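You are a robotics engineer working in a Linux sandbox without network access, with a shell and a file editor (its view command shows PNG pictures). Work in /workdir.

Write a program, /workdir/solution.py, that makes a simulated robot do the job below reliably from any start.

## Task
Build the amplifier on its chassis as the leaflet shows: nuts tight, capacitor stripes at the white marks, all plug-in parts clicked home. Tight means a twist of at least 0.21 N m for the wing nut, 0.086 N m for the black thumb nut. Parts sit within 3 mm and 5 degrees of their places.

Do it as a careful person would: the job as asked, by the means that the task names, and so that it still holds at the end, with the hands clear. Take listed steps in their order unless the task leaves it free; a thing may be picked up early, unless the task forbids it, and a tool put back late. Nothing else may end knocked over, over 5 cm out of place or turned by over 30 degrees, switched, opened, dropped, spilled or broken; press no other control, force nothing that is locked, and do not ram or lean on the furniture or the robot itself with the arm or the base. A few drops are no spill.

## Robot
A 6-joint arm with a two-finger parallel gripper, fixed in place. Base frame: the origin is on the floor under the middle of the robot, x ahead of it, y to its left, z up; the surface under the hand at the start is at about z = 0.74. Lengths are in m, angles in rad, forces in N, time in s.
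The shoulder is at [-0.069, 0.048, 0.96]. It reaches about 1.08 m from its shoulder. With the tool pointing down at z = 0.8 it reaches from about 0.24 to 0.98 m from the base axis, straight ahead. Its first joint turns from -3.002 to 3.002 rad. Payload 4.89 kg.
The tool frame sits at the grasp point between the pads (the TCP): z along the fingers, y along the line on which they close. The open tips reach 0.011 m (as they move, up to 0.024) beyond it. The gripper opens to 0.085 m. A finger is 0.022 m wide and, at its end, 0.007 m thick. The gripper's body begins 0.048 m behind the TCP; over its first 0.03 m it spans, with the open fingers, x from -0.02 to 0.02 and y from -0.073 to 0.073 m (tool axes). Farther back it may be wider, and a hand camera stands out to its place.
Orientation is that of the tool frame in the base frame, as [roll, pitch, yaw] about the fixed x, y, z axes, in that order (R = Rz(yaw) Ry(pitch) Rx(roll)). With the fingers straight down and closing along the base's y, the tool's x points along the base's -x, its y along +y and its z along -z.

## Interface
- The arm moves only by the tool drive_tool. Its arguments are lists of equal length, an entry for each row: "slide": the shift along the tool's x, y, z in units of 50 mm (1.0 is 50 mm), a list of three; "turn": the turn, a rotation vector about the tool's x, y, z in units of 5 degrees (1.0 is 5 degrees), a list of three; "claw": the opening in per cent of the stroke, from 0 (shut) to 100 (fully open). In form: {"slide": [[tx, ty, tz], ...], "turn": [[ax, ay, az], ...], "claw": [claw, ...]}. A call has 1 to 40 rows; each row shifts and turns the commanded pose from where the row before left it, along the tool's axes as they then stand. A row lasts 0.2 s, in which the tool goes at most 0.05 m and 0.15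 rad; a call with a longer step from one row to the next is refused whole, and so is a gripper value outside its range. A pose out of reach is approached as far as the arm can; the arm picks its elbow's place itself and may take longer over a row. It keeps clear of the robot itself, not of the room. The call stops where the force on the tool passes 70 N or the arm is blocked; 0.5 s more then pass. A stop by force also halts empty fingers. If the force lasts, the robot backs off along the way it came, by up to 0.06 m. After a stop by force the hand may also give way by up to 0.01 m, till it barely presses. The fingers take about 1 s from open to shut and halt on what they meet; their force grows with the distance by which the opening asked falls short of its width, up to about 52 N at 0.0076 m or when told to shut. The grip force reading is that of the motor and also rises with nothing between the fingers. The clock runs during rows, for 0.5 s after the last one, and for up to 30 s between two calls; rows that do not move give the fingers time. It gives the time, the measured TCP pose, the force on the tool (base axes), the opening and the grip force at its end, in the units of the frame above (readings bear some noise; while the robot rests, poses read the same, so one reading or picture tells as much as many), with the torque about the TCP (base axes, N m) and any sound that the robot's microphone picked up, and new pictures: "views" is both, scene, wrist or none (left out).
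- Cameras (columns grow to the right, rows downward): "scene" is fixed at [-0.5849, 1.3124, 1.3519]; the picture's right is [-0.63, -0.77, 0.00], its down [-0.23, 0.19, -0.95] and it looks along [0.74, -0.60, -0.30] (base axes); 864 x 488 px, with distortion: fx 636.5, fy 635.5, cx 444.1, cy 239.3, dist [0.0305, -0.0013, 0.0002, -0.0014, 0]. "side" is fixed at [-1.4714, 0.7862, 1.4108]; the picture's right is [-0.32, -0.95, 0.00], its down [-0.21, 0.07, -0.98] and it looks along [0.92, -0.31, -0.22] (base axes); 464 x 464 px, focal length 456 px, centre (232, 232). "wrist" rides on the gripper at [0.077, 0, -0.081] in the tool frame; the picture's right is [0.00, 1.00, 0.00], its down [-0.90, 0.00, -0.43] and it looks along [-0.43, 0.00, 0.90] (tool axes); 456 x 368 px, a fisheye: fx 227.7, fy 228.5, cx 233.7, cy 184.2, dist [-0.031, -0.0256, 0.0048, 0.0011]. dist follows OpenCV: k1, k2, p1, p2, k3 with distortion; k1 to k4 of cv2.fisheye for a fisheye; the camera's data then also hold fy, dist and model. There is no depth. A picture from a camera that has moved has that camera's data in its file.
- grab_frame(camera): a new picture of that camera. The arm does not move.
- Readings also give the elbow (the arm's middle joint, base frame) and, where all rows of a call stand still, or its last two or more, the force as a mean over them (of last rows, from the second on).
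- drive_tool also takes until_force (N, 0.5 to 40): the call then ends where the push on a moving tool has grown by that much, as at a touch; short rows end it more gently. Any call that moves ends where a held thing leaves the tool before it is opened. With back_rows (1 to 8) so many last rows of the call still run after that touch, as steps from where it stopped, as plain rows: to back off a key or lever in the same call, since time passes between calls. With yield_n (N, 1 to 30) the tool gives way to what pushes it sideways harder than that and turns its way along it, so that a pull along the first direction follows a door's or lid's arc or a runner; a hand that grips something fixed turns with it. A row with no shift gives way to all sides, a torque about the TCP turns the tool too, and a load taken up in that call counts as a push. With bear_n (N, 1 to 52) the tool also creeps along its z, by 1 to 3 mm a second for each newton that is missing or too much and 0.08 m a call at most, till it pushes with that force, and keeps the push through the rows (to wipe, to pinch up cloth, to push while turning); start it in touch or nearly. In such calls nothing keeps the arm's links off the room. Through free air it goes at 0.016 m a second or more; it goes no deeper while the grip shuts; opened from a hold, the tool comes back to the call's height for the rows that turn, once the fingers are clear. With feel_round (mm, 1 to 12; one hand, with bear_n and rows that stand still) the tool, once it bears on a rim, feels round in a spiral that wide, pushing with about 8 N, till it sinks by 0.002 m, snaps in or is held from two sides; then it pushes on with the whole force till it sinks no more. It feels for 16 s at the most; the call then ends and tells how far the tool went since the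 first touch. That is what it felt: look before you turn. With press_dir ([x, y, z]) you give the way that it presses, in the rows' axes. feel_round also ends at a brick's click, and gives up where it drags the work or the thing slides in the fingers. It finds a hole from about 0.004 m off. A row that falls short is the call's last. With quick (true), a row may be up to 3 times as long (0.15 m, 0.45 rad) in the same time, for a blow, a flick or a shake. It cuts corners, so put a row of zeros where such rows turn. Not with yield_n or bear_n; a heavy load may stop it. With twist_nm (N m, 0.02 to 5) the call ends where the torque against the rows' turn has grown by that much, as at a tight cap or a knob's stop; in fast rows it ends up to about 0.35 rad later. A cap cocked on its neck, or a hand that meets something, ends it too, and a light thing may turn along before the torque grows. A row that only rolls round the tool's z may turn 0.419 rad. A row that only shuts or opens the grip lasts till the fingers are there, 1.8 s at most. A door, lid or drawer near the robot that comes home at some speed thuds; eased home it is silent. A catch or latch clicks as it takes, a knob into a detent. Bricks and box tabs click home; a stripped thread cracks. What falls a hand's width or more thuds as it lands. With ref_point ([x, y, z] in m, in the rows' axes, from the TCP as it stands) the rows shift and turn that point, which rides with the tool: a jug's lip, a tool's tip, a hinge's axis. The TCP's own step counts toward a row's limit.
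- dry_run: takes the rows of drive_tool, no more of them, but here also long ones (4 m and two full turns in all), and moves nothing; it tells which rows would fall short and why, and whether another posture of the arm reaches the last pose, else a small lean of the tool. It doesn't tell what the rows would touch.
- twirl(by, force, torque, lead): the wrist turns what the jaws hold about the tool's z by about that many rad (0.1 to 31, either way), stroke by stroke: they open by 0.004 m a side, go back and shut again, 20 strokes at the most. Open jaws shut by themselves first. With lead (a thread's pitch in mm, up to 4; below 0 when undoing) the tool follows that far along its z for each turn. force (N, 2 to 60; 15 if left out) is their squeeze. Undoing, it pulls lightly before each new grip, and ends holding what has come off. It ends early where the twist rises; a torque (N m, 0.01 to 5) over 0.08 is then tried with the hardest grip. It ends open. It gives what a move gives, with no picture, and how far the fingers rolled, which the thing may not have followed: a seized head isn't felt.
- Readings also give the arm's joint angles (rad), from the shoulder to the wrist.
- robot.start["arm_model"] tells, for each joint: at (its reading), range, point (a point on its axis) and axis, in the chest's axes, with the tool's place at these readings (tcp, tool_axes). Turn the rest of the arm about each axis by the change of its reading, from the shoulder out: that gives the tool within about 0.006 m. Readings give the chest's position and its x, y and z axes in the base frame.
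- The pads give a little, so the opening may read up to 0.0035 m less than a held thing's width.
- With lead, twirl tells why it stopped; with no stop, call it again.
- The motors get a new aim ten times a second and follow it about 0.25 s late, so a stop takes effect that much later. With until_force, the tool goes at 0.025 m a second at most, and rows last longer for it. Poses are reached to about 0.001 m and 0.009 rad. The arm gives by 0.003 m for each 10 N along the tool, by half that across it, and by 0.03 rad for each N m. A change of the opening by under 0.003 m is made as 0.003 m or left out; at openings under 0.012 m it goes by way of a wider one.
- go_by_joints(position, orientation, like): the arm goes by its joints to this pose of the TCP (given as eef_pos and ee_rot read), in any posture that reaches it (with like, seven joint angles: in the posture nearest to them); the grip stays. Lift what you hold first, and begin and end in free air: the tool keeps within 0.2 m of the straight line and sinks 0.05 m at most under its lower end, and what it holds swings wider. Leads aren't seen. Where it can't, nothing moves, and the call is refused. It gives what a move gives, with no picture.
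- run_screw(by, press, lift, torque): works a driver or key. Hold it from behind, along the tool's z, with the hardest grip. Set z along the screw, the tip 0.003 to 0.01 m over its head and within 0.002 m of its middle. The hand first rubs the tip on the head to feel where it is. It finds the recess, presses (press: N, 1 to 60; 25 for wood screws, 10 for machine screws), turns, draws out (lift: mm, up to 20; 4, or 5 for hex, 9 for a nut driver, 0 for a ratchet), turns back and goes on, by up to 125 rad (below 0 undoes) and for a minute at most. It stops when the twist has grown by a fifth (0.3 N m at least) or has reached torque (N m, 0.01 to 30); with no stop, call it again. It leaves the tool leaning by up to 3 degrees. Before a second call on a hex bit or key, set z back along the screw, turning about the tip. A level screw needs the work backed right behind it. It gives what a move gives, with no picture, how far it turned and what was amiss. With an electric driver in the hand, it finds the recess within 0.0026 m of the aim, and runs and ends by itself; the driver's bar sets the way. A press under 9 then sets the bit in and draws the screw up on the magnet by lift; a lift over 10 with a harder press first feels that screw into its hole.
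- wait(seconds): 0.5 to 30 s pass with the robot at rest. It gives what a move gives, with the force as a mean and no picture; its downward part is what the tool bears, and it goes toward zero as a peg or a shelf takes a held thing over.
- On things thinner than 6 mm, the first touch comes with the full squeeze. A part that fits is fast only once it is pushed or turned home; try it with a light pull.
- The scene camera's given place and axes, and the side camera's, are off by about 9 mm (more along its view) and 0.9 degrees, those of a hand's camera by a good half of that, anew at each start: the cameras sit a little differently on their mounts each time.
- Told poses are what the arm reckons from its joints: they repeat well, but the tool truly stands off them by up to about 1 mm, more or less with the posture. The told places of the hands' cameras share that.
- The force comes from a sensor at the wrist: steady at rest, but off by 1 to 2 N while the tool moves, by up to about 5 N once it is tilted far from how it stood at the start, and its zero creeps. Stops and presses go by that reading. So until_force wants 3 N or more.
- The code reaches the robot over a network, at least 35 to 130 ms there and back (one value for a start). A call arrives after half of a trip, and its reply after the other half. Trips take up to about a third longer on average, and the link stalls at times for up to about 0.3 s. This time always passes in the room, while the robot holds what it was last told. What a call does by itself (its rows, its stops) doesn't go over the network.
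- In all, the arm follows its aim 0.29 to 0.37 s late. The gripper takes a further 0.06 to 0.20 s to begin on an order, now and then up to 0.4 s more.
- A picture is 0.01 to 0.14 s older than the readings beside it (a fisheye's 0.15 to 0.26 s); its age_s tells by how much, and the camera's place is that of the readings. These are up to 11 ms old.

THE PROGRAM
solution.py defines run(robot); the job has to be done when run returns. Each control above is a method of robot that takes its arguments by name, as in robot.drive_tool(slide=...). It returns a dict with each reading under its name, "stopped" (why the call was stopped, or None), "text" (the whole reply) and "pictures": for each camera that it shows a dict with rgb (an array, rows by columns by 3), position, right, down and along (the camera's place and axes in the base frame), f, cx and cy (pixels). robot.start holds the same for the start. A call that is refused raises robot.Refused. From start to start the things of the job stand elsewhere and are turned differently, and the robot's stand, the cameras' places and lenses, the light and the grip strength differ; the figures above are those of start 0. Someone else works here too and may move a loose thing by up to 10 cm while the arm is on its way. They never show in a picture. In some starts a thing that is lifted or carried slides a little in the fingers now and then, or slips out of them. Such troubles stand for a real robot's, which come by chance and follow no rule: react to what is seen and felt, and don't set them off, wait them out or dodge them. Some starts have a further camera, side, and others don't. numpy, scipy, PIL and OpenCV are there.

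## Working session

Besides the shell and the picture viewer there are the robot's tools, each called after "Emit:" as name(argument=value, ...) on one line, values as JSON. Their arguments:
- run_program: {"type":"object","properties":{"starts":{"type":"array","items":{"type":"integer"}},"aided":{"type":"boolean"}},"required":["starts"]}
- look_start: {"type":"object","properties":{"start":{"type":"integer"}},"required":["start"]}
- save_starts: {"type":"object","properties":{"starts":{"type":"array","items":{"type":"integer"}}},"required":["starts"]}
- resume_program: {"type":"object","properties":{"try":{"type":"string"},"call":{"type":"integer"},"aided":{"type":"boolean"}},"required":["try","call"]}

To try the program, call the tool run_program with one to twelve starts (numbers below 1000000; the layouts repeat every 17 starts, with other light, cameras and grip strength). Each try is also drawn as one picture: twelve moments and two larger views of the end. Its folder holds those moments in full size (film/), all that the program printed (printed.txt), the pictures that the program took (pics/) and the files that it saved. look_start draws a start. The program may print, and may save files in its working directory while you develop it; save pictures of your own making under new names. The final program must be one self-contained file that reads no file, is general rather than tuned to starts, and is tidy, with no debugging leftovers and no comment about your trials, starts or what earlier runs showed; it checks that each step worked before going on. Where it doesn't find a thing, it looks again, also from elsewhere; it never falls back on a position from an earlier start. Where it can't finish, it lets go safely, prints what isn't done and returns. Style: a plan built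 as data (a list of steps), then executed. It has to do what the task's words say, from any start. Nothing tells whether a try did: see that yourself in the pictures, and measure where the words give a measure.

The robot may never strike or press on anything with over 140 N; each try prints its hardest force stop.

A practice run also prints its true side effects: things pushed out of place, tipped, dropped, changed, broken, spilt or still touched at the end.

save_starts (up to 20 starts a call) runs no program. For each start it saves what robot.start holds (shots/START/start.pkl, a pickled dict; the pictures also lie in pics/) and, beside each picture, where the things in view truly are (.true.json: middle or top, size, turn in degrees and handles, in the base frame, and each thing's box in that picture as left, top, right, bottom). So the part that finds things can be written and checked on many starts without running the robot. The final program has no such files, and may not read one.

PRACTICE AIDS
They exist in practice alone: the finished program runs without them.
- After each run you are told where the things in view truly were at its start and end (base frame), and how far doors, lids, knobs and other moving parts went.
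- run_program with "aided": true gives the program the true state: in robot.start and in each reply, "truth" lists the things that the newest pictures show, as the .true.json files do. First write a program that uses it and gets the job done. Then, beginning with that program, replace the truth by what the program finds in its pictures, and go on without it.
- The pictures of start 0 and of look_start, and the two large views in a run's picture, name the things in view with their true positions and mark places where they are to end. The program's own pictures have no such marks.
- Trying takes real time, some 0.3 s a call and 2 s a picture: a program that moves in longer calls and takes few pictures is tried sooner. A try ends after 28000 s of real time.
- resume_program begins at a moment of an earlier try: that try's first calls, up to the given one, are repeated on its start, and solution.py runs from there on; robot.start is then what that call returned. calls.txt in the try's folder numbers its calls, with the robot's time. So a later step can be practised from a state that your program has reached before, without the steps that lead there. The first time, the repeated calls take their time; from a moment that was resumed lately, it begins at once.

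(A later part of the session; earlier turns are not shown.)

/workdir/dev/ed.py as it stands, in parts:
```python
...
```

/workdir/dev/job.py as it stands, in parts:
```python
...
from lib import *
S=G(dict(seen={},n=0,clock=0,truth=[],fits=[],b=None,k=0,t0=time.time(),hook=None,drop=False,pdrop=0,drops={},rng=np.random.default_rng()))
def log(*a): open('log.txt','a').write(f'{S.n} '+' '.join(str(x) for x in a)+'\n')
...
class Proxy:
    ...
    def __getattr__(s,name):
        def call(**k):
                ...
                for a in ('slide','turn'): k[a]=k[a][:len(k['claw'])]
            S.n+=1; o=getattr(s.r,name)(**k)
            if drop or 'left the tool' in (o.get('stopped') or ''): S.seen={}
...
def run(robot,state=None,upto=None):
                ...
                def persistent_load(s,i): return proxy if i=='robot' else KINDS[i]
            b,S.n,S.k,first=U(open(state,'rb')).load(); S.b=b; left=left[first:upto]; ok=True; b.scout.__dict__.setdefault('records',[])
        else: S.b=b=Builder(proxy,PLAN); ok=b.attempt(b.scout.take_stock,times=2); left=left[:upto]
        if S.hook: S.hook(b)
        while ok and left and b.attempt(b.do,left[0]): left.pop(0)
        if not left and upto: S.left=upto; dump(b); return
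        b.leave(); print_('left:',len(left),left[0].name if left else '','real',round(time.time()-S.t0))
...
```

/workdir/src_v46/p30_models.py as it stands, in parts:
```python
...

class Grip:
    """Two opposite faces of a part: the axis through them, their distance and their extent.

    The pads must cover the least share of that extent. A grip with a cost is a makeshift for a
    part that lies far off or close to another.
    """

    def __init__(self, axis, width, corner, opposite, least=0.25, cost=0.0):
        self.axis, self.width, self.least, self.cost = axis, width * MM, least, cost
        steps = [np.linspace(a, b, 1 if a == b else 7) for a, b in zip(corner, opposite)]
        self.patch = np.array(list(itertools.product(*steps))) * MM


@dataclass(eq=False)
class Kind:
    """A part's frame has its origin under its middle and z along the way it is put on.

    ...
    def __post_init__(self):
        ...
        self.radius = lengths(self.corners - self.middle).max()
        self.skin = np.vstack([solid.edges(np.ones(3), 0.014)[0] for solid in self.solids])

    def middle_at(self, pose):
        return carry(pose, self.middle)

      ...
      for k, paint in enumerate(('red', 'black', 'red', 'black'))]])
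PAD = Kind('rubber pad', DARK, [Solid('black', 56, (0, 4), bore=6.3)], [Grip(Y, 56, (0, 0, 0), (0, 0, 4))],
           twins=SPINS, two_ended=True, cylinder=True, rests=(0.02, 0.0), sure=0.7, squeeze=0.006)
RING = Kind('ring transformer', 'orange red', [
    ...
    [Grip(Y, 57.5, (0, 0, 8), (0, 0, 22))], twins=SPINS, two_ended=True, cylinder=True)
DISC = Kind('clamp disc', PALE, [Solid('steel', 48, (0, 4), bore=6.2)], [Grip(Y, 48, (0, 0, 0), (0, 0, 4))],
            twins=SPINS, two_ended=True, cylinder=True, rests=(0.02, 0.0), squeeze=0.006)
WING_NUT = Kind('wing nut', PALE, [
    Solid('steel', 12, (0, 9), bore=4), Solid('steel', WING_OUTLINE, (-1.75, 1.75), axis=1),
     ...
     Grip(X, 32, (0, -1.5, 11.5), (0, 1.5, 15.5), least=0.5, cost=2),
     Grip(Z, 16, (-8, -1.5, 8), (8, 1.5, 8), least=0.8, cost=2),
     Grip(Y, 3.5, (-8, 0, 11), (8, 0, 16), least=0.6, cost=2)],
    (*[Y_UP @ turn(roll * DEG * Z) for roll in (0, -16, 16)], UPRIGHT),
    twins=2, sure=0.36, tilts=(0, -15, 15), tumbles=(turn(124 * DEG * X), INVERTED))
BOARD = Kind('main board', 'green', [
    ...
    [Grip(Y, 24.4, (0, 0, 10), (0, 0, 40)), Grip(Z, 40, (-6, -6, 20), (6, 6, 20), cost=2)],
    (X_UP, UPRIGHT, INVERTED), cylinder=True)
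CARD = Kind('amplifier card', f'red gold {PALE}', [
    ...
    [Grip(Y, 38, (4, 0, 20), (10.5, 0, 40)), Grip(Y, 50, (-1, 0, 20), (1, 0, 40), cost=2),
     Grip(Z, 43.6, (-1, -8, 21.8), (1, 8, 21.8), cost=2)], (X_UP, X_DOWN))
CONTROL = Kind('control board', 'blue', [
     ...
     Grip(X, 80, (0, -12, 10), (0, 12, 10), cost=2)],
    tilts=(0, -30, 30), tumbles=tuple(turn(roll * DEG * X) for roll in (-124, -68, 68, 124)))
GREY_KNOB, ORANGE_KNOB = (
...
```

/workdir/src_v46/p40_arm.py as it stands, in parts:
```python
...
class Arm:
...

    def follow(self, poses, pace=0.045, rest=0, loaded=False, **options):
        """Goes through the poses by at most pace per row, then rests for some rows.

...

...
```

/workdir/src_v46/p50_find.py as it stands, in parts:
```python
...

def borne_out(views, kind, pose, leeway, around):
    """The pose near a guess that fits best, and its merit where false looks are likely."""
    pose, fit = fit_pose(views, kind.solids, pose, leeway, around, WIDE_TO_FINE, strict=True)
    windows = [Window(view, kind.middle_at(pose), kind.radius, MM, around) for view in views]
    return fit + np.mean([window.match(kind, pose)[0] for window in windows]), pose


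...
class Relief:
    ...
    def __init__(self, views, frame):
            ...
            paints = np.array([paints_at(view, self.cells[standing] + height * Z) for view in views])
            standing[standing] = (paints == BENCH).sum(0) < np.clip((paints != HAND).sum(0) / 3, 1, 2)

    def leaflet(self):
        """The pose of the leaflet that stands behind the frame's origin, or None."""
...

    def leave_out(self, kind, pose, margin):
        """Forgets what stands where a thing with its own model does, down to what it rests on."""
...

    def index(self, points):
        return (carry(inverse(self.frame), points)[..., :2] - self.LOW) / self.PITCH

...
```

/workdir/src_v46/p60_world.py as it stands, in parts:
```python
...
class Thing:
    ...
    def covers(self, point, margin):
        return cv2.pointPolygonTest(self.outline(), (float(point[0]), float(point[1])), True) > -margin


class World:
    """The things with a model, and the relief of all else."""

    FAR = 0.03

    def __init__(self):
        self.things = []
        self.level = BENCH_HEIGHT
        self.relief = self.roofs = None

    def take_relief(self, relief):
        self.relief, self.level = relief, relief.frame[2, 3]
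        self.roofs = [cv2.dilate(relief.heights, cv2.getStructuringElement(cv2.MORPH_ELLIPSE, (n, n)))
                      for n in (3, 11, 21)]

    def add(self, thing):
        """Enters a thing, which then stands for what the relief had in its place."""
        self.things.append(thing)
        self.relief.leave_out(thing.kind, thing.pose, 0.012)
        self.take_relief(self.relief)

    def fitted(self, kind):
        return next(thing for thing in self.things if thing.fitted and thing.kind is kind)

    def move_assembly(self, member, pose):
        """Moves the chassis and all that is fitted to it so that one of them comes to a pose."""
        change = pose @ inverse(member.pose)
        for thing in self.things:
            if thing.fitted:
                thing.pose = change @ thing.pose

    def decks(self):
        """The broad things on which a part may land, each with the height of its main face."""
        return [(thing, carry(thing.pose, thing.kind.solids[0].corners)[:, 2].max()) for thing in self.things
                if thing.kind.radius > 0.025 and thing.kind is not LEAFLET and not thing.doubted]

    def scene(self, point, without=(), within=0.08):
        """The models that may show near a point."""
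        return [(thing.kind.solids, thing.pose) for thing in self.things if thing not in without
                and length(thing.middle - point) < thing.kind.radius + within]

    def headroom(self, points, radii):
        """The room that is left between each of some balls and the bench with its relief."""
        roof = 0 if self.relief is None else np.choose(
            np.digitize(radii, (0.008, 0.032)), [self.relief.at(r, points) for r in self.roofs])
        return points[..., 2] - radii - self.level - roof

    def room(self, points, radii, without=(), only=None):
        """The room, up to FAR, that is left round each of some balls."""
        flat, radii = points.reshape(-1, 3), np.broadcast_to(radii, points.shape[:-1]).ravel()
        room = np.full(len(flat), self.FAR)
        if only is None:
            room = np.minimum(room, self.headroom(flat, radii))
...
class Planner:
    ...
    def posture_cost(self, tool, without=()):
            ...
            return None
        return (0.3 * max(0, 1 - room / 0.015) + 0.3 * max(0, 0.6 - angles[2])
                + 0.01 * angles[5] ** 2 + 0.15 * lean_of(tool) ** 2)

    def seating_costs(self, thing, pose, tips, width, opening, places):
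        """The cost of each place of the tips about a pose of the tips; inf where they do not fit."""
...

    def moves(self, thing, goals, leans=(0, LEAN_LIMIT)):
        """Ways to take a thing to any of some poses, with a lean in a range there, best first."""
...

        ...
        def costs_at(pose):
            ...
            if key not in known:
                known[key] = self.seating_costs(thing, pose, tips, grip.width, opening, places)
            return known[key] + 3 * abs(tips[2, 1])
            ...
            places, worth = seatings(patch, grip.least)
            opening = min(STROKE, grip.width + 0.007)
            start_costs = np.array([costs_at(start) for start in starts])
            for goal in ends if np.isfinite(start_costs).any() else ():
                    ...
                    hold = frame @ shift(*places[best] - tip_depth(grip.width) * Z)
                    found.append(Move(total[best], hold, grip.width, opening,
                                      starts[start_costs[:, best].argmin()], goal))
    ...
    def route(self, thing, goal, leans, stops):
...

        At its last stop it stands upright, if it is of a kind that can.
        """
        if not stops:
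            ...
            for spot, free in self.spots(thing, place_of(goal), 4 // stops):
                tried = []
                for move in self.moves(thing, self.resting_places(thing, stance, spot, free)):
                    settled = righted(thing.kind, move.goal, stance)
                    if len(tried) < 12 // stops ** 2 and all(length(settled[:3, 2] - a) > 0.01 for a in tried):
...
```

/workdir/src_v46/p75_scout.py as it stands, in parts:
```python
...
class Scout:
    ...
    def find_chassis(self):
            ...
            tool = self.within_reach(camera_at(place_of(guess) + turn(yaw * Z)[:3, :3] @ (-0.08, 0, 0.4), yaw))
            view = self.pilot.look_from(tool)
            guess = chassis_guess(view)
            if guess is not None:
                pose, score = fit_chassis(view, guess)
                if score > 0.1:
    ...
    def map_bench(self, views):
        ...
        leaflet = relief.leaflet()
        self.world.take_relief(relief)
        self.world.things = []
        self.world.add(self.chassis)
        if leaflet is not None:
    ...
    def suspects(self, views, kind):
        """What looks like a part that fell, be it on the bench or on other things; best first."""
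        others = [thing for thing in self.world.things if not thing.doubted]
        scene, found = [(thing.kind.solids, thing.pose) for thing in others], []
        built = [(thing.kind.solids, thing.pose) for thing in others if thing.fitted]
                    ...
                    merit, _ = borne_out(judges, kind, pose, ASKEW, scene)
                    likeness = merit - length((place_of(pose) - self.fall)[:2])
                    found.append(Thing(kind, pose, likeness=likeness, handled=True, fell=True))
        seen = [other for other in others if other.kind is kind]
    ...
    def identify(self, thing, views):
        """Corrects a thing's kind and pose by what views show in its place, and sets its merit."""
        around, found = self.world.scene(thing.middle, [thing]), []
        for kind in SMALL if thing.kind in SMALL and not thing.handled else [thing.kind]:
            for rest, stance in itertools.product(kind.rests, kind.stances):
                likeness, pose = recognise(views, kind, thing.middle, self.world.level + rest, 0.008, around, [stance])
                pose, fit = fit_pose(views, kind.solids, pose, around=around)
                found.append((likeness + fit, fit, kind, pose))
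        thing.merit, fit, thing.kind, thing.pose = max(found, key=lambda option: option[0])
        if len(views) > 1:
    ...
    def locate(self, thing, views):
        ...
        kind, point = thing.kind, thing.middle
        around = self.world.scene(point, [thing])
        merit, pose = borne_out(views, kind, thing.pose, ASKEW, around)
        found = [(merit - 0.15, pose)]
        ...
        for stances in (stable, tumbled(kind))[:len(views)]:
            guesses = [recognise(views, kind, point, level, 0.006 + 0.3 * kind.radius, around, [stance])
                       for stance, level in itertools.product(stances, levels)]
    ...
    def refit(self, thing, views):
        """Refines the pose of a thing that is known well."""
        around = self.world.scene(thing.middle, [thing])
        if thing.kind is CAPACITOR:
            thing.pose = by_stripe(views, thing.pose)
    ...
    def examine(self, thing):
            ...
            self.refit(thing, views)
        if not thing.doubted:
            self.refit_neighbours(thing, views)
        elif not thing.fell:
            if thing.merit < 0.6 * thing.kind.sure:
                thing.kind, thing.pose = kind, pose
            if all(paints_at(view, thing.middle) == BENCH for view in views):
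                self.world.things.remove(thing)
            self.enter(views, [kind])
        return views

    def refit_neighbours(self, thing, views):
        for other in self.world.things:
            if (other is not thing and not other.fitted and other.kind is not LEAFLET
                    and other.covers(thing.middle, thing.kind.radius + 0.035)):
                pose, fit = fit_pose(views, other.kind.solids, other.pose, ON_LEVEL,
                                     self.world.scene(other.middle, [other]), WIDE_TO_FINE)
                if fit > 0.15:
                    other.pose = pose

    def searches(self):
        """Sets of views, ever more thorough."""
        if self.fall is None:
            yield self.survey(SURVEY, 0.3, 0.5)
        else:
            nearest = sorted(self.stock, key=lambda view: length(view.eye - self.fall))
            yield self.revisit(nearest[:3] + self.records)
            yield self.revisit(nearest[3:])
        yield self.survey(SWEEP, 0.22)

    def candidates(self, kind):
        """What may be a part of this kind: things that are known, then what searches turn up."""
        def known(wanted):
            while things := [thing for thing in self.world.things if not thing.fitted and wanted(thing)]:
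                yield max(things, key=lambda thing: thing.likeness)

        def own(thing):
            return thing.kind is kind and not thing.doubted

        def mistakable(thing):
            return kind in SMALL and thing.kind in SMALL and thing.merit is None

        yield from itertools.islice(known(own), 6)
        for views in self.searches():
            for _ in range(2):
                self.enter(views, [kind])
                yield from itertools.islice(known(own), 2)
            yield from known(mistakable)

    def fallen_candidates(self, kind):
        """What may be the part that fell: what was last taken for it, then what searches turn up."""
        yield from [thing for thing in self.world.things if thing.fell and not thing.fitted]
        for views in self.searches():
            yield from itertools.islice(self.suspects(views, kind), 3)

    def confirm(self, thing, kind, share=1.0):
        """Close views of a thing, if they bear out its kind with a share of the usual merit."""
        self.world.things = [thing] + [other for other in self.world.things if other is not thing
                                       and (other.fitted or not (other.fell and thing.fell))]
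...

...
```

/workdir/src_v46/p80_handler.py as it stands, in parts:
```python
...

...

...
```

View /workdir/pics/a.png

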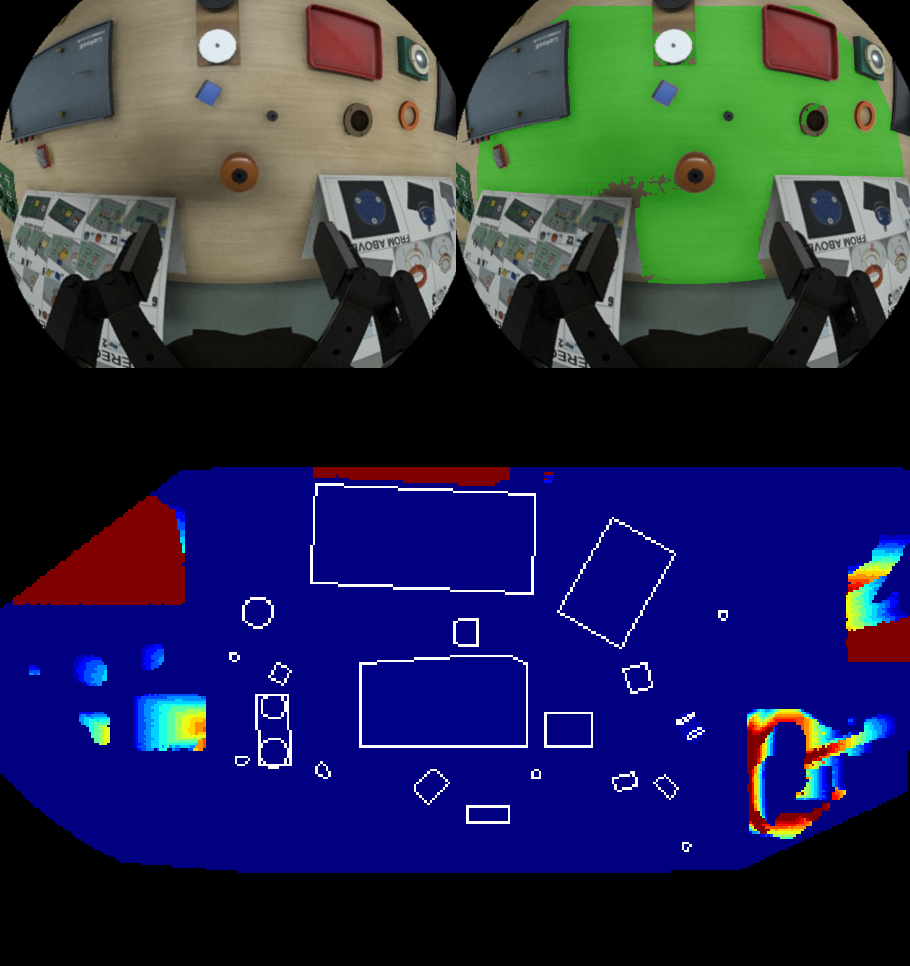

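```bash
cd /workdir/dev && cat > fix1.py <<'E'
from ed import *
# ---- models
between('p30','class Grip:','@dataclass(eq=False)\nclass Kind','''class Grip:
    """Two opposite faces of a part: the axis through them, their distance and their extent.

    The pads must cover the least share of that extent. A grip with a cost is a makeshift for a
    part that lies far off or close to another. One with a dip is for faces so low that the tips
    may bear on what the part lies on.
    """

    def __init__(self, axis, width, corner, opposite, least=0.25, cost=0.0, dip=0.0):
        self.axis, self.width, self.least, self.cost, self.dip = axis, width * MM, least, cost, dip * MM
        self.opening = min(STROKE, self.width + 0.007)
        steps = [np.linspace(a, b, 1 if a == b else 7) for a, b in zip(corner, opposite)]
        self.patch = np.array(list(itertools.product(*steps))) * MM


''')
sub('p30','''        self.skin = np.vstack([solid.edges(np.ones(3), 0.014)[0] for solid in self.solids])
''','''        self.skin = np.vstack([solid.edges(np.ones(3), 0.014)[0] for solid in self.solids])
        self.core = np.vstack([solid.middle + share * (solid.corners - solid.middle)
                               for solid in self.solids for share in (0.45, 0.8)])
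''')
sub('p30',"[Solid('black', 56, (0, 4), bore=6.3)], [Grip(Y, 56, (0, 0, 0), (0, 0, 4))],","[Solid('black', 56, (0, 4), bore=6.3)],\n           [Grip(Y, 56, (0, 0, 0), (0, 0, 4), dip=1.5)],")
sub('p30',"""[Solid('steel', 48, (0, 4), bore=6.2)], [Grip(Y, 48, (0, 0, 0), (0, 0, 4))],
            twins=SPINS, two_ended=True, cylinder=True, rests=(0.02, 0.0), squeeze=0.006)""","""[Solid('steel', 48, (0, 4), bore=6.2)],
            [Grip(Y, 48, (0, 0, 0), (0, 0, 4), dip=1.5)],
            twins=SPINS, two_ended=True, cylinder=True, rests=(0.02, 0.0), sure=0.6, squeeze=0.006)""")
sub('p30',"""     Grip(Z, 16, (-8, -1.5, 8), (8, 1.5, 8), least=0.8, cost=2),
""","""     *[Grip(turn(skew * DEG * Z)[:3, 0], 32, (0, -1.5, 11.5), (0, 1.5, 15.5), least=0.9, cost=2, dip=1.3)
       for skew in (-8, 8)],
     Grip(Z, 16, (-8, -1.5, 8), (8, 1.5, 8), least=0.8, cost=2),
""")
sub('p30',"tilts=(0, -15, 15), tumbles","tilts=(0, -15, 15, -30, 30), tumbles")
sub('p30',"    (X_UP, UPRIGHT, INVERTED), cylinder=True)","    (X_UP, UPRIGHT, INVERTED), cylinder=True, sure=0.3)")
sub('p30',"(1, 8, 21.8), cost=2)], (X_UP, X_DOWN))","(1, 8, 21.8), cost=2)], (X_UP, X_DOWN), sure=0.35)")
sub('p30',"    tilts=(0, -30, 30), tumbles=tuple(","    sure=0.4, tilts=(0, -30, 30), tumbles=tuple(")
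# ---- find
sub('p50','''def borne_out(views, kind, pose, leeway, around):
    """The pose near a guess that fits best, and its merit where false looks are likely."""
''','''def recognise_in_turn(views, *sought):
    """As recognise, but each of the views proposes poses."""
    return max((recognise(views[k:] + views[:k], *sought) for k in range(len(views))),
               key=lambda match: match[0])


def clash(kind, pose, around):
    """What speaks against a pose in which some of a part's bulk would lie within other things."""
    depths = [np.full(len(kind.core), 1.0)]
    for solids, other in around:
        points = carry(inverse(other) @ pose, kind.core)
        depths += [solid.distance(points) for solid in solids]
    return 2 * np.mean(np.min(depths, 0) < -0.5 * MM)


def borne_out(views, kind, pose, leeway, around):
    """The pose near a guess that fits best, and its merit where false looks are likely."""
''')
sub('p50',"    return fit + np.mean([window.match(kind, pose)[0] for window in windows]), pose","    likeness = np.mean([window.match(kind, pose)[0] for window in windows])\n    return fit + likeness - clash(kind, pose, around), pose")
sub('p50','''(paints != HAND).sum(0) / 3, 1, 2)
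''','''(paints != HAND).sum(0) / 3, 1, 2)
        self.surveyed = self.heights.copy()
''')
between('p50','    def leave_out(self','    def index(self','''    def leave_out(self, models):
        """Forgets what stands where some (kind, pose) do, down to what they rest on."""
        self.heights = self.surveyed.copy()
        for kind, pose in models:
            corners = np.int32(np.rint(self.index(carry(pose, kind.corners))))
            mask = cv2.fillConvexPoly(np.zeros(self.heights.shape, np.uint8), cv2.convexHull(corners), 1)
            near = cv2.dilate(mask, np.ones((5, 5))) > 0
            under = max(0, kind.lowest(pose) - self.frame[2, 3] - 0.003)
            self.heights[near] = np.minimum(self.heights[near], under)

''')
# ---- world
sub('p60','''True) > -margin

''','''True) > -margin

    def overlaps(self, other):
        outlines = [np.float32(thing.outline() / MM) for thing in (self, other)]
        return cv2.intersectConvexConvex(*outlines)[0] > 0.1 * min(map(cv2.contourArea, outlines))

''')
between('p60','class World:','    def fitted(self, kind)','''class World:
    """The things with a model, and the relief of all else.

    claims are the places in the relief that things account for; snags, the tool's poses in which a
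    grip has just failed.
    """

    FAR = 0.03

    def __init__(self):
        self.things, self.claims, self.snags = [], [], []
        self.level = BENCH_HEIGHT
        self.relief = self.roofs = None

    def start_from(self, relief):
        self.things, self.claims = [], []
        self.relief, self.level = relief, relief.frame[2, 3]

    def add(self, thing):
        self.things.append(thing)
        self.claim(thing)

    def claim(self, thing):
        self.claims.append((thing, thing.kind, thing.pose))
        self.update_relief()

    def disclaim(self, thing):
        self.claims = [claim for claim in self.claims if claim[0] is not thing]
        self.update_relief()

    def update_relief(self):
        self.relief.leave_out(claim[1:] for claim in self.claims)
        discs = [cv2.getStructuringElement(cv2.MORPH_ELLIPSE, (n, n)) for n in (3, 11, 21)]
        self.roofs = [cv2.dilate(self.relief.heights, disc) for disc in discs]

''')
sub('p60','''        return [(thing.kind.solids, thing.pose) for thing in self.things if thing not in without
                and length(thing.middle - point) < thing.kind.radius + within]
''','''        return [(thing.kind.solids, thing.pose) for thing in self.things if thing not in without
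                and not thing.doubted and length(thing.middle - point) < thing.kind.radius + within]

    def rivals(self, thing):
        """The loose parts that are supposed to be where a thing on the bench is."""
        return [other for other in self.things if other is not thing and other.kind.grips
                and not other.fitted and not thing.fell and other.overlaps(thing)]

    def around(self, thing):
        return self.scene(thing.middle, [thing, *self.rivals(thing)])

    def snags_at(self, point):
        return [tool for tool in self.snags if length(place_of(tool) - point) < 0.03]
''')
sub('p60','''        return (0.3 * max(0, 1 - room / 0.015) + 0.3 * max(0, 0.6 - angles[2])
                + 0.01 * angles[5] ** 2 + 0.15 * lean_of(tool) ** 2)
''','''        failed = sum(np.abs(np.diag(inverse(snag) @ tool)).min() > 0.9
                     for snag in self.world.snags_at(place_of(tool)))
        return (0.3 * max(0, 1 - room / 0.015) + 0.3 * max(0, 0.6 - angles[2])
                + 0.01 * angles[5] ** 2 + 0.15 * lean_of(tool) ** 2 + 0.8 * failed)
''')
between('p60','    def seating_costs(','    def moves(','''    def seating_costs(self, thing, pose, tips, grip, places):
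        """The cost of each place of the tips about a pose of the tips; inf where they do not fit."""
        tool = tips @ shift(0, 0, -tip_depth(grip.width))
        skin = np.vstack([finger_points(grip.opening), finger_points(grip.width + 0.0025)])
        lowest = (carry(tool, skin[:, :3])[:, 2] - skin[:, 3]).min() + places @ tool[2, :3]
        floor = thing.kind.lowest(pose) + MM if thing.kind.cradled else self.world.level - grip.dip
        fit, costs = np.flatnonzero(lowest > floor), np.full(len(places), np.inf)
        cost = self.posture_cost(tool, [thing]) if len(fit) else None
        if cost is not None:
            points = carry(tool, skin[None, :, :3] + places[fit, None])
            own = self.world.room(points, skin[:, 3], only=[Thing(thing.kind, pose)]).min(1)
            points += grip.dip * Z
            ground = self.world.headroom(points, skin[:, 3]).min(1)
            room = self.world.room(points, skin[:, 3], [thing], only=self.world.things).min(1)
            cost += np.array([0.1, 0.5]) @ np.maximum(0, 1 - np.array([ground, room]) / 0.002)
            costs[fit] = np.where(np.min([ground, room, own], 0) > 0, cost, np.inf)
        return costs

''')
sub('p60',"self.seating_costs(thing, pose, tips, grip.width, opening, places)","self.seating_costs(thing, pose, tips, grip, places)")
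sub('p60',"            opening = min(STROKE, grip.width + 0.007)\n","")
sub('p60',"Move(total[best], hold, grip.width, opening,","Move(total[best], hold, grip.width, grip.opening,")
sub('p60','''        At its last stop it stands upright, if it is of a kind that can.
''','''        At its last stop it stands upright, if it is of a kind that can, and tilts little if it can.
''')
sub('p60','''                tried = []
                for move in self.moves(thing, self.resting_places(thing, stance, spot, free)):
''','''                moves, tried = self.moves(thing, self.resting_places(thing, stance, spot, free)), []
                for move in sorted(moves, key=lambda move: move.cost + (0.8 < move.goal[2, 2] < 0.93)):
''')
# ---- scout
sub('p75','''            view = self.pilot.look_from(tool)
            guess = chassis_guess(view)
            if guess is not None:
''','''            if tool is None:
                continue
            view = self.pilot.look_from(tool)
            guess = chassis_guess(view)
            if guess is not None:
''')
sub('p75','''        self.world.take_relief(relief)
        self.world.things = []
''','''        self.world.start_from(relief)
''')
sub('p75',"        others = [thing for thing in self.world.things if not thing.doubted]\n","        others = [thing for thing in self.world.things if thing.fitted or not (thing.doubted or thing.fell)]\n")
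sub('p75','''                    likeness = merit - length((place_of(pose) - self.fall)[:2])
''','''                    likeness = (merit - length((place_of(pose) - self.fall)[:2])
                                - 0.2 * len(self.world.snags_at(kind.middle_at(pose))))
''')
sub('p75','''        around, found = self.world.scene(thing.middle, [thing]), []
''','''        around, found = self.world.around(thing), []
''')
sub('p75','''                likeness, pose = recognise(views, kind, thing.middle, self.world.level + rest, 0.008, around, [stance])
                pose, fit = fit_pose(views, kind.solids, pose, around=around)
                found.append((likeness + fit, fit, kind, pose))
''','''                level = self.world.level + rest
                likeness, pose = recognise_in_turn(views, kind, thing.middle, level, 0.008, around, [stance])
                pose, fit = fit_pose(views, kind.solids, pose, around=around)
                found.append((likeness + fit - clash(kind, pose, around), fit, kind, pose))
''')
sub('p75',"        around = self.world.scene(point, [thing])\n","        around, reach = self.world.around(thing), 0.006 + 0.3 * kind.radius\n")
sub('p75',"guesses = [recognise(views, kind, point, level, 0.006 + 0.3 * kind.radius, around, [stance])","guesses = [recognise_in_turn(views, kind, point, level, reach, around, [stance])")
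sub('p75',"        around = self.world.scene(thing.middle, [thing])\n        if thing.kind is CAPACITOR","        around = self.world.around(thing)\n        if thing.kind is CAPACITOR")
between('p75','        if not thing.doubted:\n            self.refit_neighbours','    def searches(','''        if not thing.doubted:
            self.accept(thing, views)
        elif not thing.fell:
            if thing.merit < 0.6 * thing.kind.sure:
                thing.kind, thing.pose = kind, pose
            if all(paints_at(view, thing.middle) == BENCH for view in views):
                self.world.things.remove(thing)
            elif kind in SMALL:
                self.world.disclaim(thing)
            self.enter(views, [kind])
        return views

    def accept(self, thing, views):
        """Gives a thing its place, and refines the poses of its neighbours."""
        for rival in self.world.rivals(thing):
            self.world.things.remove(rival)
        if not thing.fell:
            self.world.claim(thing)
        for other in self.world.things:
            if (other is not thing and not other.fitted and other.kind is not LEAFLET
                    and other.covers(thing.middle, thing.kind.radius + 0.035)):
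                pose, fit = fit_pose(views, other.kind.solids, other.pose, ON_LEVEL,
                                     self.world.around(other), WIDE_TO_FINE)
                if fit > 0.15:
                    other.pose = pose

''')
between('p75','    def candidates(',None,'''    def candidates(self, kind):
        """What may be a part of this kind: things that are known, then what searches turn up, then
        what may have been mistaken or wrongly doubted."""
        def known(wanted, count):
            for _ in range(count):
                things = [thing for thing in self.world.things
                          if not thing.fitted and thing not in tried and wanted(thing)]
                if things:
                    tried.append(max(things, key=lambda thing: thing.likeness))
                    yield tried[-1]

        tried, alike = [], SMALL if kind in SMALL else [kind]
        yield from known(lambda thing: thing.kind is kind and not thing.doubted, 6)
        for views in self.searches():
            for _ in range(2):
                self.enter(views, [kind])
                yield from known(lambda thing: thing.kind is kind and not thing.doubted, 2)
            yield from known(lambda thing: thing.kind in alike and thing.merit is None, 12)
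            doubted = [thing for thing in self.world.things if thing.kind in alike and thing.doubted]
            yield from sorted(doubted, key=lambda thing: -thing.merit)[:2]

    def fallen_candidates(self, kind):
        """What may be the part that fell: what was last taken for it, and what searches turn up."""
        last = [thing for thing in self.world.things if thing.fell and not thing.fitted]
        elusive = [thing for thing in last if len(self.world.snags_at(thing.middle)) > 1]
        yield from (thing for thing in last if thing not in elusive)
        for views in self.searches():
            yield from itertools.islice(self.suspects(views, kind), 3)
            while elusive:
                yield elusive.pop()

    def confirm(self, thing, kind, share=1.0):
        """Close views of a thing, if they bear out its kind with a share of the usual merit."""
        self.world.things = [thing] + [other for other in self.world.things if other is not thing
                                       and (other.fitted or not (other.fell and thing.fell))]
        views = self.examine(thing)
        return views if thing.kind is kind and thing.merit >= share * kind.sure else None

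    def find(self, kind):
        """The loose parts of this kind that close views bear out, each with those views.

        A fallen part may lie half hidden, so the best of the doubted ones comes last.
        """
        doubted = []
        for thing in self.candidates(kind) if self.fall is None else self.fallen_candidates(kind):
            if views := self.confirm(thing, kind):
                yield thing, views
            elif thing.fell and thing.kind is kind:
                doubted.append(thing)
        for thing in sorted(doubted, key=lambda thing: -thing.merit)[:1]:
            if views := self.confirm(thing, kind, 0.6):
                yield thing, views
''')
# ---- handler
between('p80','    def fetch(','    def measure_hold(','''    def choose(self, kind, goal, leans):
        """A part, its views, its first move to a goal, and how often it is put down on the way.

        That is None for a move that merely gets it out of a fix. A fallen part is put down once
        and looked at anew, unless it is too flat to be picked up more often than need be.
        """
        order = (0, 1, 2) if self.scout.fall is None or kind in (BOARD, PAD, DISC) else (1, 2, 0)
        for thing, views in self.scout.find(kind):
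            for stops in order:
                if move := self.planner.route(thing, goal, leans, stops):
                    return thing, views, move, stops
            if move := self.planner.way_out(thing):
                return thing, views, move, None
        raise Setback(f'no {kind.name} is to be seen with room to grip it')

    def fetch(self, kind, goal, leans):
        """Takes a part so that it can go to a goal, if need be after turning or moving it."""
        for _ in range(6):
            thing, views, move, stops = self.choose(kind, goal, leans)
            self.take(thing, move, views)
            if stops == 0:
                return
            self.set_down(move.goal)
            if stops is None:
                self.scout.lose_track(thing)
        raise Setback(f'the {kind.name} cannot be taken so that it fits')

    def take(self, thing, move, views):
        thing.pose, self.move = move.source, move
        self.pilot.travel(above(thing.pose @ move.hold, HOVER), move.opening)
        last = self.arm.look()
        self.scout.refit(thing, views + [last])
        fit = Edges(last, thing.kind.solids, thing.pose, self.world.around(thing)).score()
        if fit < -0.4 or length(as_six(inverse(move.source) @ thing.pose)[3:]) > 20 * DEG:
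            raise Setback(f'the {thing.kind.name} does not lie as it did')
        tool = thing.pose @ move.hold
        self.pilot.go([above(tool, HOVER)])
        try:
            self.pilot.hold = self.close_on(thing, tool)
        except Setback:
            self.world.snags.append(tool)
            self.scout.lose_track(thing)
            raise
        self.world.things.remove(thing)
        self.pilot.held, thing.handled = thing, True
        self.scout.fall, self.world.snags = None, []
        self.pilot.go([above(self.arm.aim, HOVER)], pace=0.02, rest=1)

    def close_on(self, thing, tool):
        """Goes down to a pose of the tool, grips and lifts a little. Returns the hold."""
        free = self.pilot.go_warily(above(tool, 0.004))
        unloaded = self.arm.force[2]
        if not (free and self.arm.follow([tool], pace=0.002, rest=2, loaded=False)):
            raise Setback(f'the fingers met something over the {thing.kind.name}')
        # The pads centre and square the part; along them, it stays where it was.
        hold = self.move.hold @ nudge(as_six(inverse(tool) @ self.arm.pose) * (1, 0, 1, 0, 1, 0))
        self.arm.grip(self.move.width - thing.kind.squeeze)
        self.arm.follow([], rest=3, loaded=True)
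        if self.holds():
            self.arm.follow([above(self.arm.aim, 0.005)], pace=0.002, rest=3, loaded=True)
            if self.holds() and unloaded - self.arm.force[2] < 8:
                return hold
            self.arm.follow([above(tool, 0.001)], pace=0.002, rest=1)
        self.arm.grip(self.move.opening)
        raise Setback(f'the {thing.kind.name} does not come up in the fingers')

'''.replace(', loaded=False',''))
sub('p90',"at(BOLT_X, 0, 42), entry=11)","at(BOLT_X, 0, 42), entry=11, rest=2)")
E
python fix1.py && cat >> lib.py <<'E'
def shim(b):
    w=b.world
    if not hasattr(w,'claims'): w.claims,w.snags=[],[]; w.relief.surveyed=w.relief.heights.copy()
    return b
E
sed -i 's/b=U(open(path,.rb.)).load()\[0\]; b.scout.__dict__.setdefault(.records.,\[\]); return b/return shim(U(open(path,"rb")).load()[0])/' st.py
sed -i 's/    return U(open(path,.rb.)).load()/    r=U(open(path,"rb")).load(); shim(r[0]); return r/' t_fall.py
sed -i "s/b.scout.__dict__.setdefault('records',\[\])/shim(b)/" job.py
ls ../runs/048*/ex*.pkl | sed 's/.*start//' | tr '\n' ' '; python t_loc.py 85:898 85:905 85:913 85:930
```

```text
78/ex0432.pkl 78/ex0459.pkl 81/ex0126.pkl 81/ex0155.pkl 83/ex0124.pkl 83/ex0152.pkl 83/ex0232.pkl 83/ex0257.pkl 84/ex0128.pkl 84/ex0155.pkl 84/ex0378.pkl 84/ex0404.pkl 84/ex0432.pkl 84/ex0461.pkl 84/ex0502.pkl 84/ex0528.pkl 84/ex0554.pkl 84/ex0583.pkl 84/ex0590.pkl 84/ex0617.pkl 84/ex0643.pkl 84/ex0671.pkl 84/ex0698.pkl 84/ex0724.pkl 84/ex0749.pkl 84/ex0780.pkl 84/ex0807.pkl 84/ex0834.pkl 84/ex0863.pkl 85/ex0898.pkl 85/ex0905.pkl 85/ex0913.pkl 85/ex0921.pkl 85/ex0930.pkl 86/ex0363.pkl 89/ex1265.pkl 89/ex1293.pkl 89/ex1320.pkl 89/ex1346.pkl 93/ex0850.pkl 93/ex0874.pkl 85:898 fuse 0.49 [-1.   -0.   -0.04] [] 0 ('OUT', None) 3s 2s
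85:905 fuse 0.35 [-1.   -0.    0.05] [] 0 ('OUT', None) 4s 2s
85:913 fuse 0.26 [1.   0.   0.06] [] 0 ('OUT', None) 4s 2s
85:930 fuse 0.21 [1. 0. 0.] [] 0 ('OUT', None) 3s 1s
```

```bash
cd /workdir/dev && python - <<'E'
from ed import *
sub('p80','''            self.arm.follow([above(self.arm.aim, 0.005)], pace=0.002, rest=3, loaded=True)
            if self.holds() and unloaded - self.arm.force[2] < 8:
                return hold
            self.arm.follow([above(tool, 0.001)], pace=0.002, rest=1)
''','''            self.arm.follow([above(self.arm.aim, 0.005)], pace=0.002, rest=3, loaded=True)
        if self.holds():
            if unloaded - self.arm.force[2] < 8:
                return hold
            self.arm.follow([tool], pace=0.002, rest=1)
''')
E
cat > t_chain.py <<'E'
from st import *
import sys
r='/workdir/runs/048_start84/'
b=state(r+sorted(f for f in os.listdir(r) if f.startswith('st0'))[0]); w=b.world; P=b.planner
C=b.scout.chassis.pose; bases={CHASSIS:C,BOARD:C@PLAN[4].seat}; bases[CONTROL]=bases[BOARD]@PLAN[15].seat
for i in map(int,sys.argv[1:]):
    step=PLAN[i]; kind=step.kind; t=next(t for t in w.things if t.kind is kind); goal=above(bases[step.base]@step.seat,step.rest*MM); home=t.pose
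    spot,free=next(P.spots(t,t.middle))
    for stance in kind.stances+kind.tumbles:
      for yaw in (0,100,230):
        t.pose=kind.resting(turn(yaw*DEG*Z)@stance,spot,w.level); t0=time.time()
        for stops in (0,1,2):
            m=P.route(t,goal,(0,step.lean),stops)
            if m: break
        if not m: stops='OUT'; m=P.way_out(t)
        low=m and carry(m.source@m.hold,finger_points(m.width)[:,:3])[:,2].min()-w.level
        print(kind.name,stance[2,:3].round(2),yaw,stops,show(m),m and f'slope {math.asin((m.source@m.hold)[2,1])/DEG:.0f} low {low*1e3:.1f} goal up {m.goal[2,:3].round(2)}',f'{time.time()-t0:.0f}s',flush=True)
    t.pose=home
E
python t_chain.py 3 2
```

```text
wing nut [0. 1. 0.] 0 1 c0.10 45/30 w32 tip [0.0, 2.7, 4.8] slope 0 low 0.9 goal up [0.   0.26 0.97] 7s
wing nut [0. 1. 0.] 100 1 c-0.29 0/60 w32 tip [0.0, -5.0, 13.5] slope 0 low 1.0 goal up [0.   0.5  0.87] 1s
wing nut [0. 1. 0.] 230 1 c0.11 15/60 w32 tip [0.0, -2.7, 10.7] slope 0 low 0.4 goal up [0.   0.26 0.97] 2s
wing nut [-0.28  0.96  0.  ] 0 1 c1.91 8/60 w32 tip [0.5, -3.5, 13.5] slope 8 low -0.6 goal up [-0.    0.5   0.87] 0s
wing nut [-0.28  0.96  0.  ] 100 2 c1.52 16/0 w16 tip [-0.0, -2.5, 8.0] slope 0 low 0.7 goal up [0. 1. 0.] 6s
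wing nut [-0.28  0.96  0.  ] 230 1 c1.89 8/60 w32 tip [-0.5, 3.5, 13.5] slope 8 low -0.6 goal up [ 0.   -0.5   0.87] 0s
wing nut [0.28 0.96 0.  ] 0 1 c2.10 8/60 w32 tip [0.5, 3.5, 13.5] slope -8 low -0.6 goal up [ 0.   -0.5   0.87] 0s
wing nut [0.28 0.96 0.  ] 100 1 c2.23 8/60 w32 tip [0.5, 3.5, 13.5] slope -8 low -0.6 goal up [ 0.   -0.5   0.87] 0s
wing nut [0.28 0.96 0.  ] 230 1 c2.07 8/60 w32 tip [0.5, 3.5, 13.5] slope -8 low -0.6 goal up [ 0.   -0.5   0.87] 0s
wing nut [0. 0. 1.] 0 0 c-0.98 0/0 w32 tip [0.0, -0.0, 6.5] slope 0 low 6.5 goal up [0. 0. 1.] 0s
wing nut [0. 0. 1.] 100 0 c-1.00 0/0 w32 tip [0.0, -0.0, 6.5] slope 0 low 6.5 goal up [0. 0. 1.] 0s
wing nut [0. 0. 1.] 230 0 c-1.00 0/0 w32 tip [0.0, -0.0, 6.5] slope 0 low 6.5 goal up [0. 0. 1.] 0s
wing nut [ 0.    0.83 -0.56] 0 2 c1.90 4/30 w32 tip [0.0, -0.1, 15.9] slope 0 low 0.5 goal up [0. 1. 0.] 2s
wing nut [ 0.    0.83 -0.56] 100 2 c1.88 4/30 w32 tip [0.0, -0.1, 15.9] slope 0 low 0.5 goal up [0. 1. 0.] 2s
wing nut [ 0.    0.83 -0.56] 230 2 c1.89 4/30 w32 tip [0.0, -0.1, 15.9] slope 0 low 0.5 goal up [0. 1. 0.] 2s
wing nut [ 0.  0. -1.] 0 OUT c0.42 0/60 w32 tip [0.0, 4.0, 15.5] slope -0 low 0.3 goal up [ 0.    0.87 -0.5 ] 2s
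wing nut [ 0.  0. -1.] 100 OUT c0.19 0/60 w32 tip [0.0, 4.0, 15.5] slope -0 low 0.3 goal up [ 0.    0.87 -0.5 ] 2s
wing nut [ 0.  0. -1.] 230 OUT c0.39 0/60 w32 tip [0.0, 4.0, 15.5] slope 0 low 0.3 goal up [-0.    0.87 -0.5 ] 2s
clamp disc [0. 0. 1.] 0 0 c-0.83 0/0 w48 tip [0.0, 0.0, -1.0] slope 0 low -1.0 goal up [-0.  0.  1.] 1s
clamp disc [0. 0. 1.] 100 0 c-0.83 0/0 w48 tip [0.0, 0.0, -1.0] slope 0 low -1.0 goal up [-0.  0.  1.] 1s
clamp disc [0. 0. 1.] 230 0 c-0.83 0/0 w48 tip [0.0, 0.0, -1.0] slope 0 low -1.0 goal up [-0.  0.  1.] 1s
```

```bash
cd /workdir/dev && python - <<'E'
from ed import *
sub('p30',"for roll in (0, -16, 16)], UPRIGHT)","for roll in (-16, 16, 0)], UPRIGHT)")
sub('job.py',"        while ok and left and b.attempt(b.do,left[0]): left.pop(0)\n","""        while ok and left:
            if not b.attempt(b.do,left[0],times=S.times):
                print_('FAILED',left[0].name)
                if left[0].kind in (BOARD,CONTROL) or b.pilot.held: break
                b.scout.fall=None; b.world.snags=[]
                for t in b.world.things: t.fell=False
                if left[0].kind in (PAD,RING,DISC): left[:]=[left[0]]+PLAN[4:]
            left.pop(0)
""")
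sub('job.py',"drop=False,pdrop=0,","drop=False,times=4,pdrop=0,")
sub('job.py',"S.n+=1; o=getattr(s.r,name)(**k)","S.n+=1; o=getattr(s.r,name)(**k); S.last=o")
E
python t_chain.py 3 | head -9; cd ..; cat > solution.py <<'E'
import sys; sys.path.insert(0,'/workdir/dev')
import job; from job import run; job.S.pdrop=0.07
E
grep -n "def loadv" -A1 dev/lib.py | head -3; grep -n "take_relief\|leave_out" dev/*.py | cut -c1-80
```

```text
wing nut [-0.28  0.96  0.  ] 0 1 c1.91 8/60 w32 tip [0.5, -3.5, 13.5] slope 8 low -0.6 goal up [-0.    0.5   0.87] 0s
wing nut [-0.28  0.96  0.  ] 100 2 c1.18 1/1 w16 tip [1.2, -4.4, 8.0] slope 0 low 1.4 goal up [-0.28  0.96  0.  ] 1s
wing nut [-0.28  0.96  0.  ] 230 1 c1.89 8/60 w32 tip [-0.5, 3.5, 13.5] slope 8 low -0.6 goal up [ 0.   -0.5   0.87] 0s
wing nut [0.28 0.96 0.  ] 0 1 c2.10 8/60 w32 tip [0.5, 3.5, 13.5] slope -8 low -0.6 goal up [ 0.   -0.5   0.87] 0s
wing nut [0.28 0.96 0.  ] 100 1 c2.23 8/60 w32 tip [0.5, 3.5, 13.5] slope -8 low -0.6 goal up [ 0.   -0.5   0.87] 0s
wing nut [0.28 0.96 0.  ] 230 1 c2.07 8/60 w32 tip [0.5, 3.5, 13.5] slope -8 low -0.6 goal up [ 0.   -0.5   0.87] 0s
wing nut [0. 1. 0.] 0 1 c0.10 45/30 w32 tip [0.0, 2.7, 4.8] slope 0 low 0.9 goal up [0.   0.26 0.97] 7s
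wing nut [0. 1. 0.] 100 1 c-0.29 0/60 w32 tip [0.0, -5.0, 13.5] slope 0 low 1.0 goal up [0.   0.5  0.87] 1s
wing nut [0. 1. 0.] 230 1 c0.11 15/60 w32 tip [0.0, -2.7, 10.7] slope 0 low 0.4 goal up [0.   0.26 0.97] 2s
6:def loadv(f,lens,gap=0.085):
7-    d=pickle.load(open(f,'rb')); v=View(d['pic'],lens,d.get('gap',gap)); v.d=d; v.name=os.path.basename(f)[:-4]; return v
dev/fix1.py:64:between('p50','    def leave_out(self','    def index(self','''  
dev/fix1.py:116:        self.relief.leave_out(claim[1:] for claim in self.claims
dev/fix1.py:184:sub('p75','''        self.world.take_relief(relief)
dev/lib.py:78:    for t in w.things: R.leave_out(t.kind,t.pose,.012 if t.kind no
dev/lib.py:79:    w.take_relief(R); return w,C
dev/t_find.py:27:    for k,P in known: R.leave_out(k,P,.012)Traceback (most recent call last):
  File "/workdir/dev/t_chain.py", line 17, in <module>
    print(kind.name,stance[2,:3].round(2),yaw,stops,show(m),m and f'slope {math.asin((m.source@m.hold)[2,1])/DEG:.0f} low {low*1e3:.1f} goal up {m.goal[2,:3].round(2)}',f'{time.time()-t0:.0f}s',flush=True)
    ~~~~~^^^^^^^^^^^^^^^^^^^^^^^^^^^^^^^^^^^^^^^^^^^^^^^^^^^^^^^^^^^^^^^^^^^^^^^^^^^^^^^^^^^^^^^^^^^^^^^^^^^^^^^^^^^^^^^^^^^^^^^^^^^^^^^^^^^^^^^^^^^^^^^^^^^^^^^^^^^^^^^^^^^^^^^^^^^^^^^^^^^^^^^^^^^^^^^^^^^^
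BrokenPipeError: [Errno 32] Broken pipe
Exception ignored on flushing sys.stdout:
BrokenPipeError: [Errno 32] Broken pipe
```

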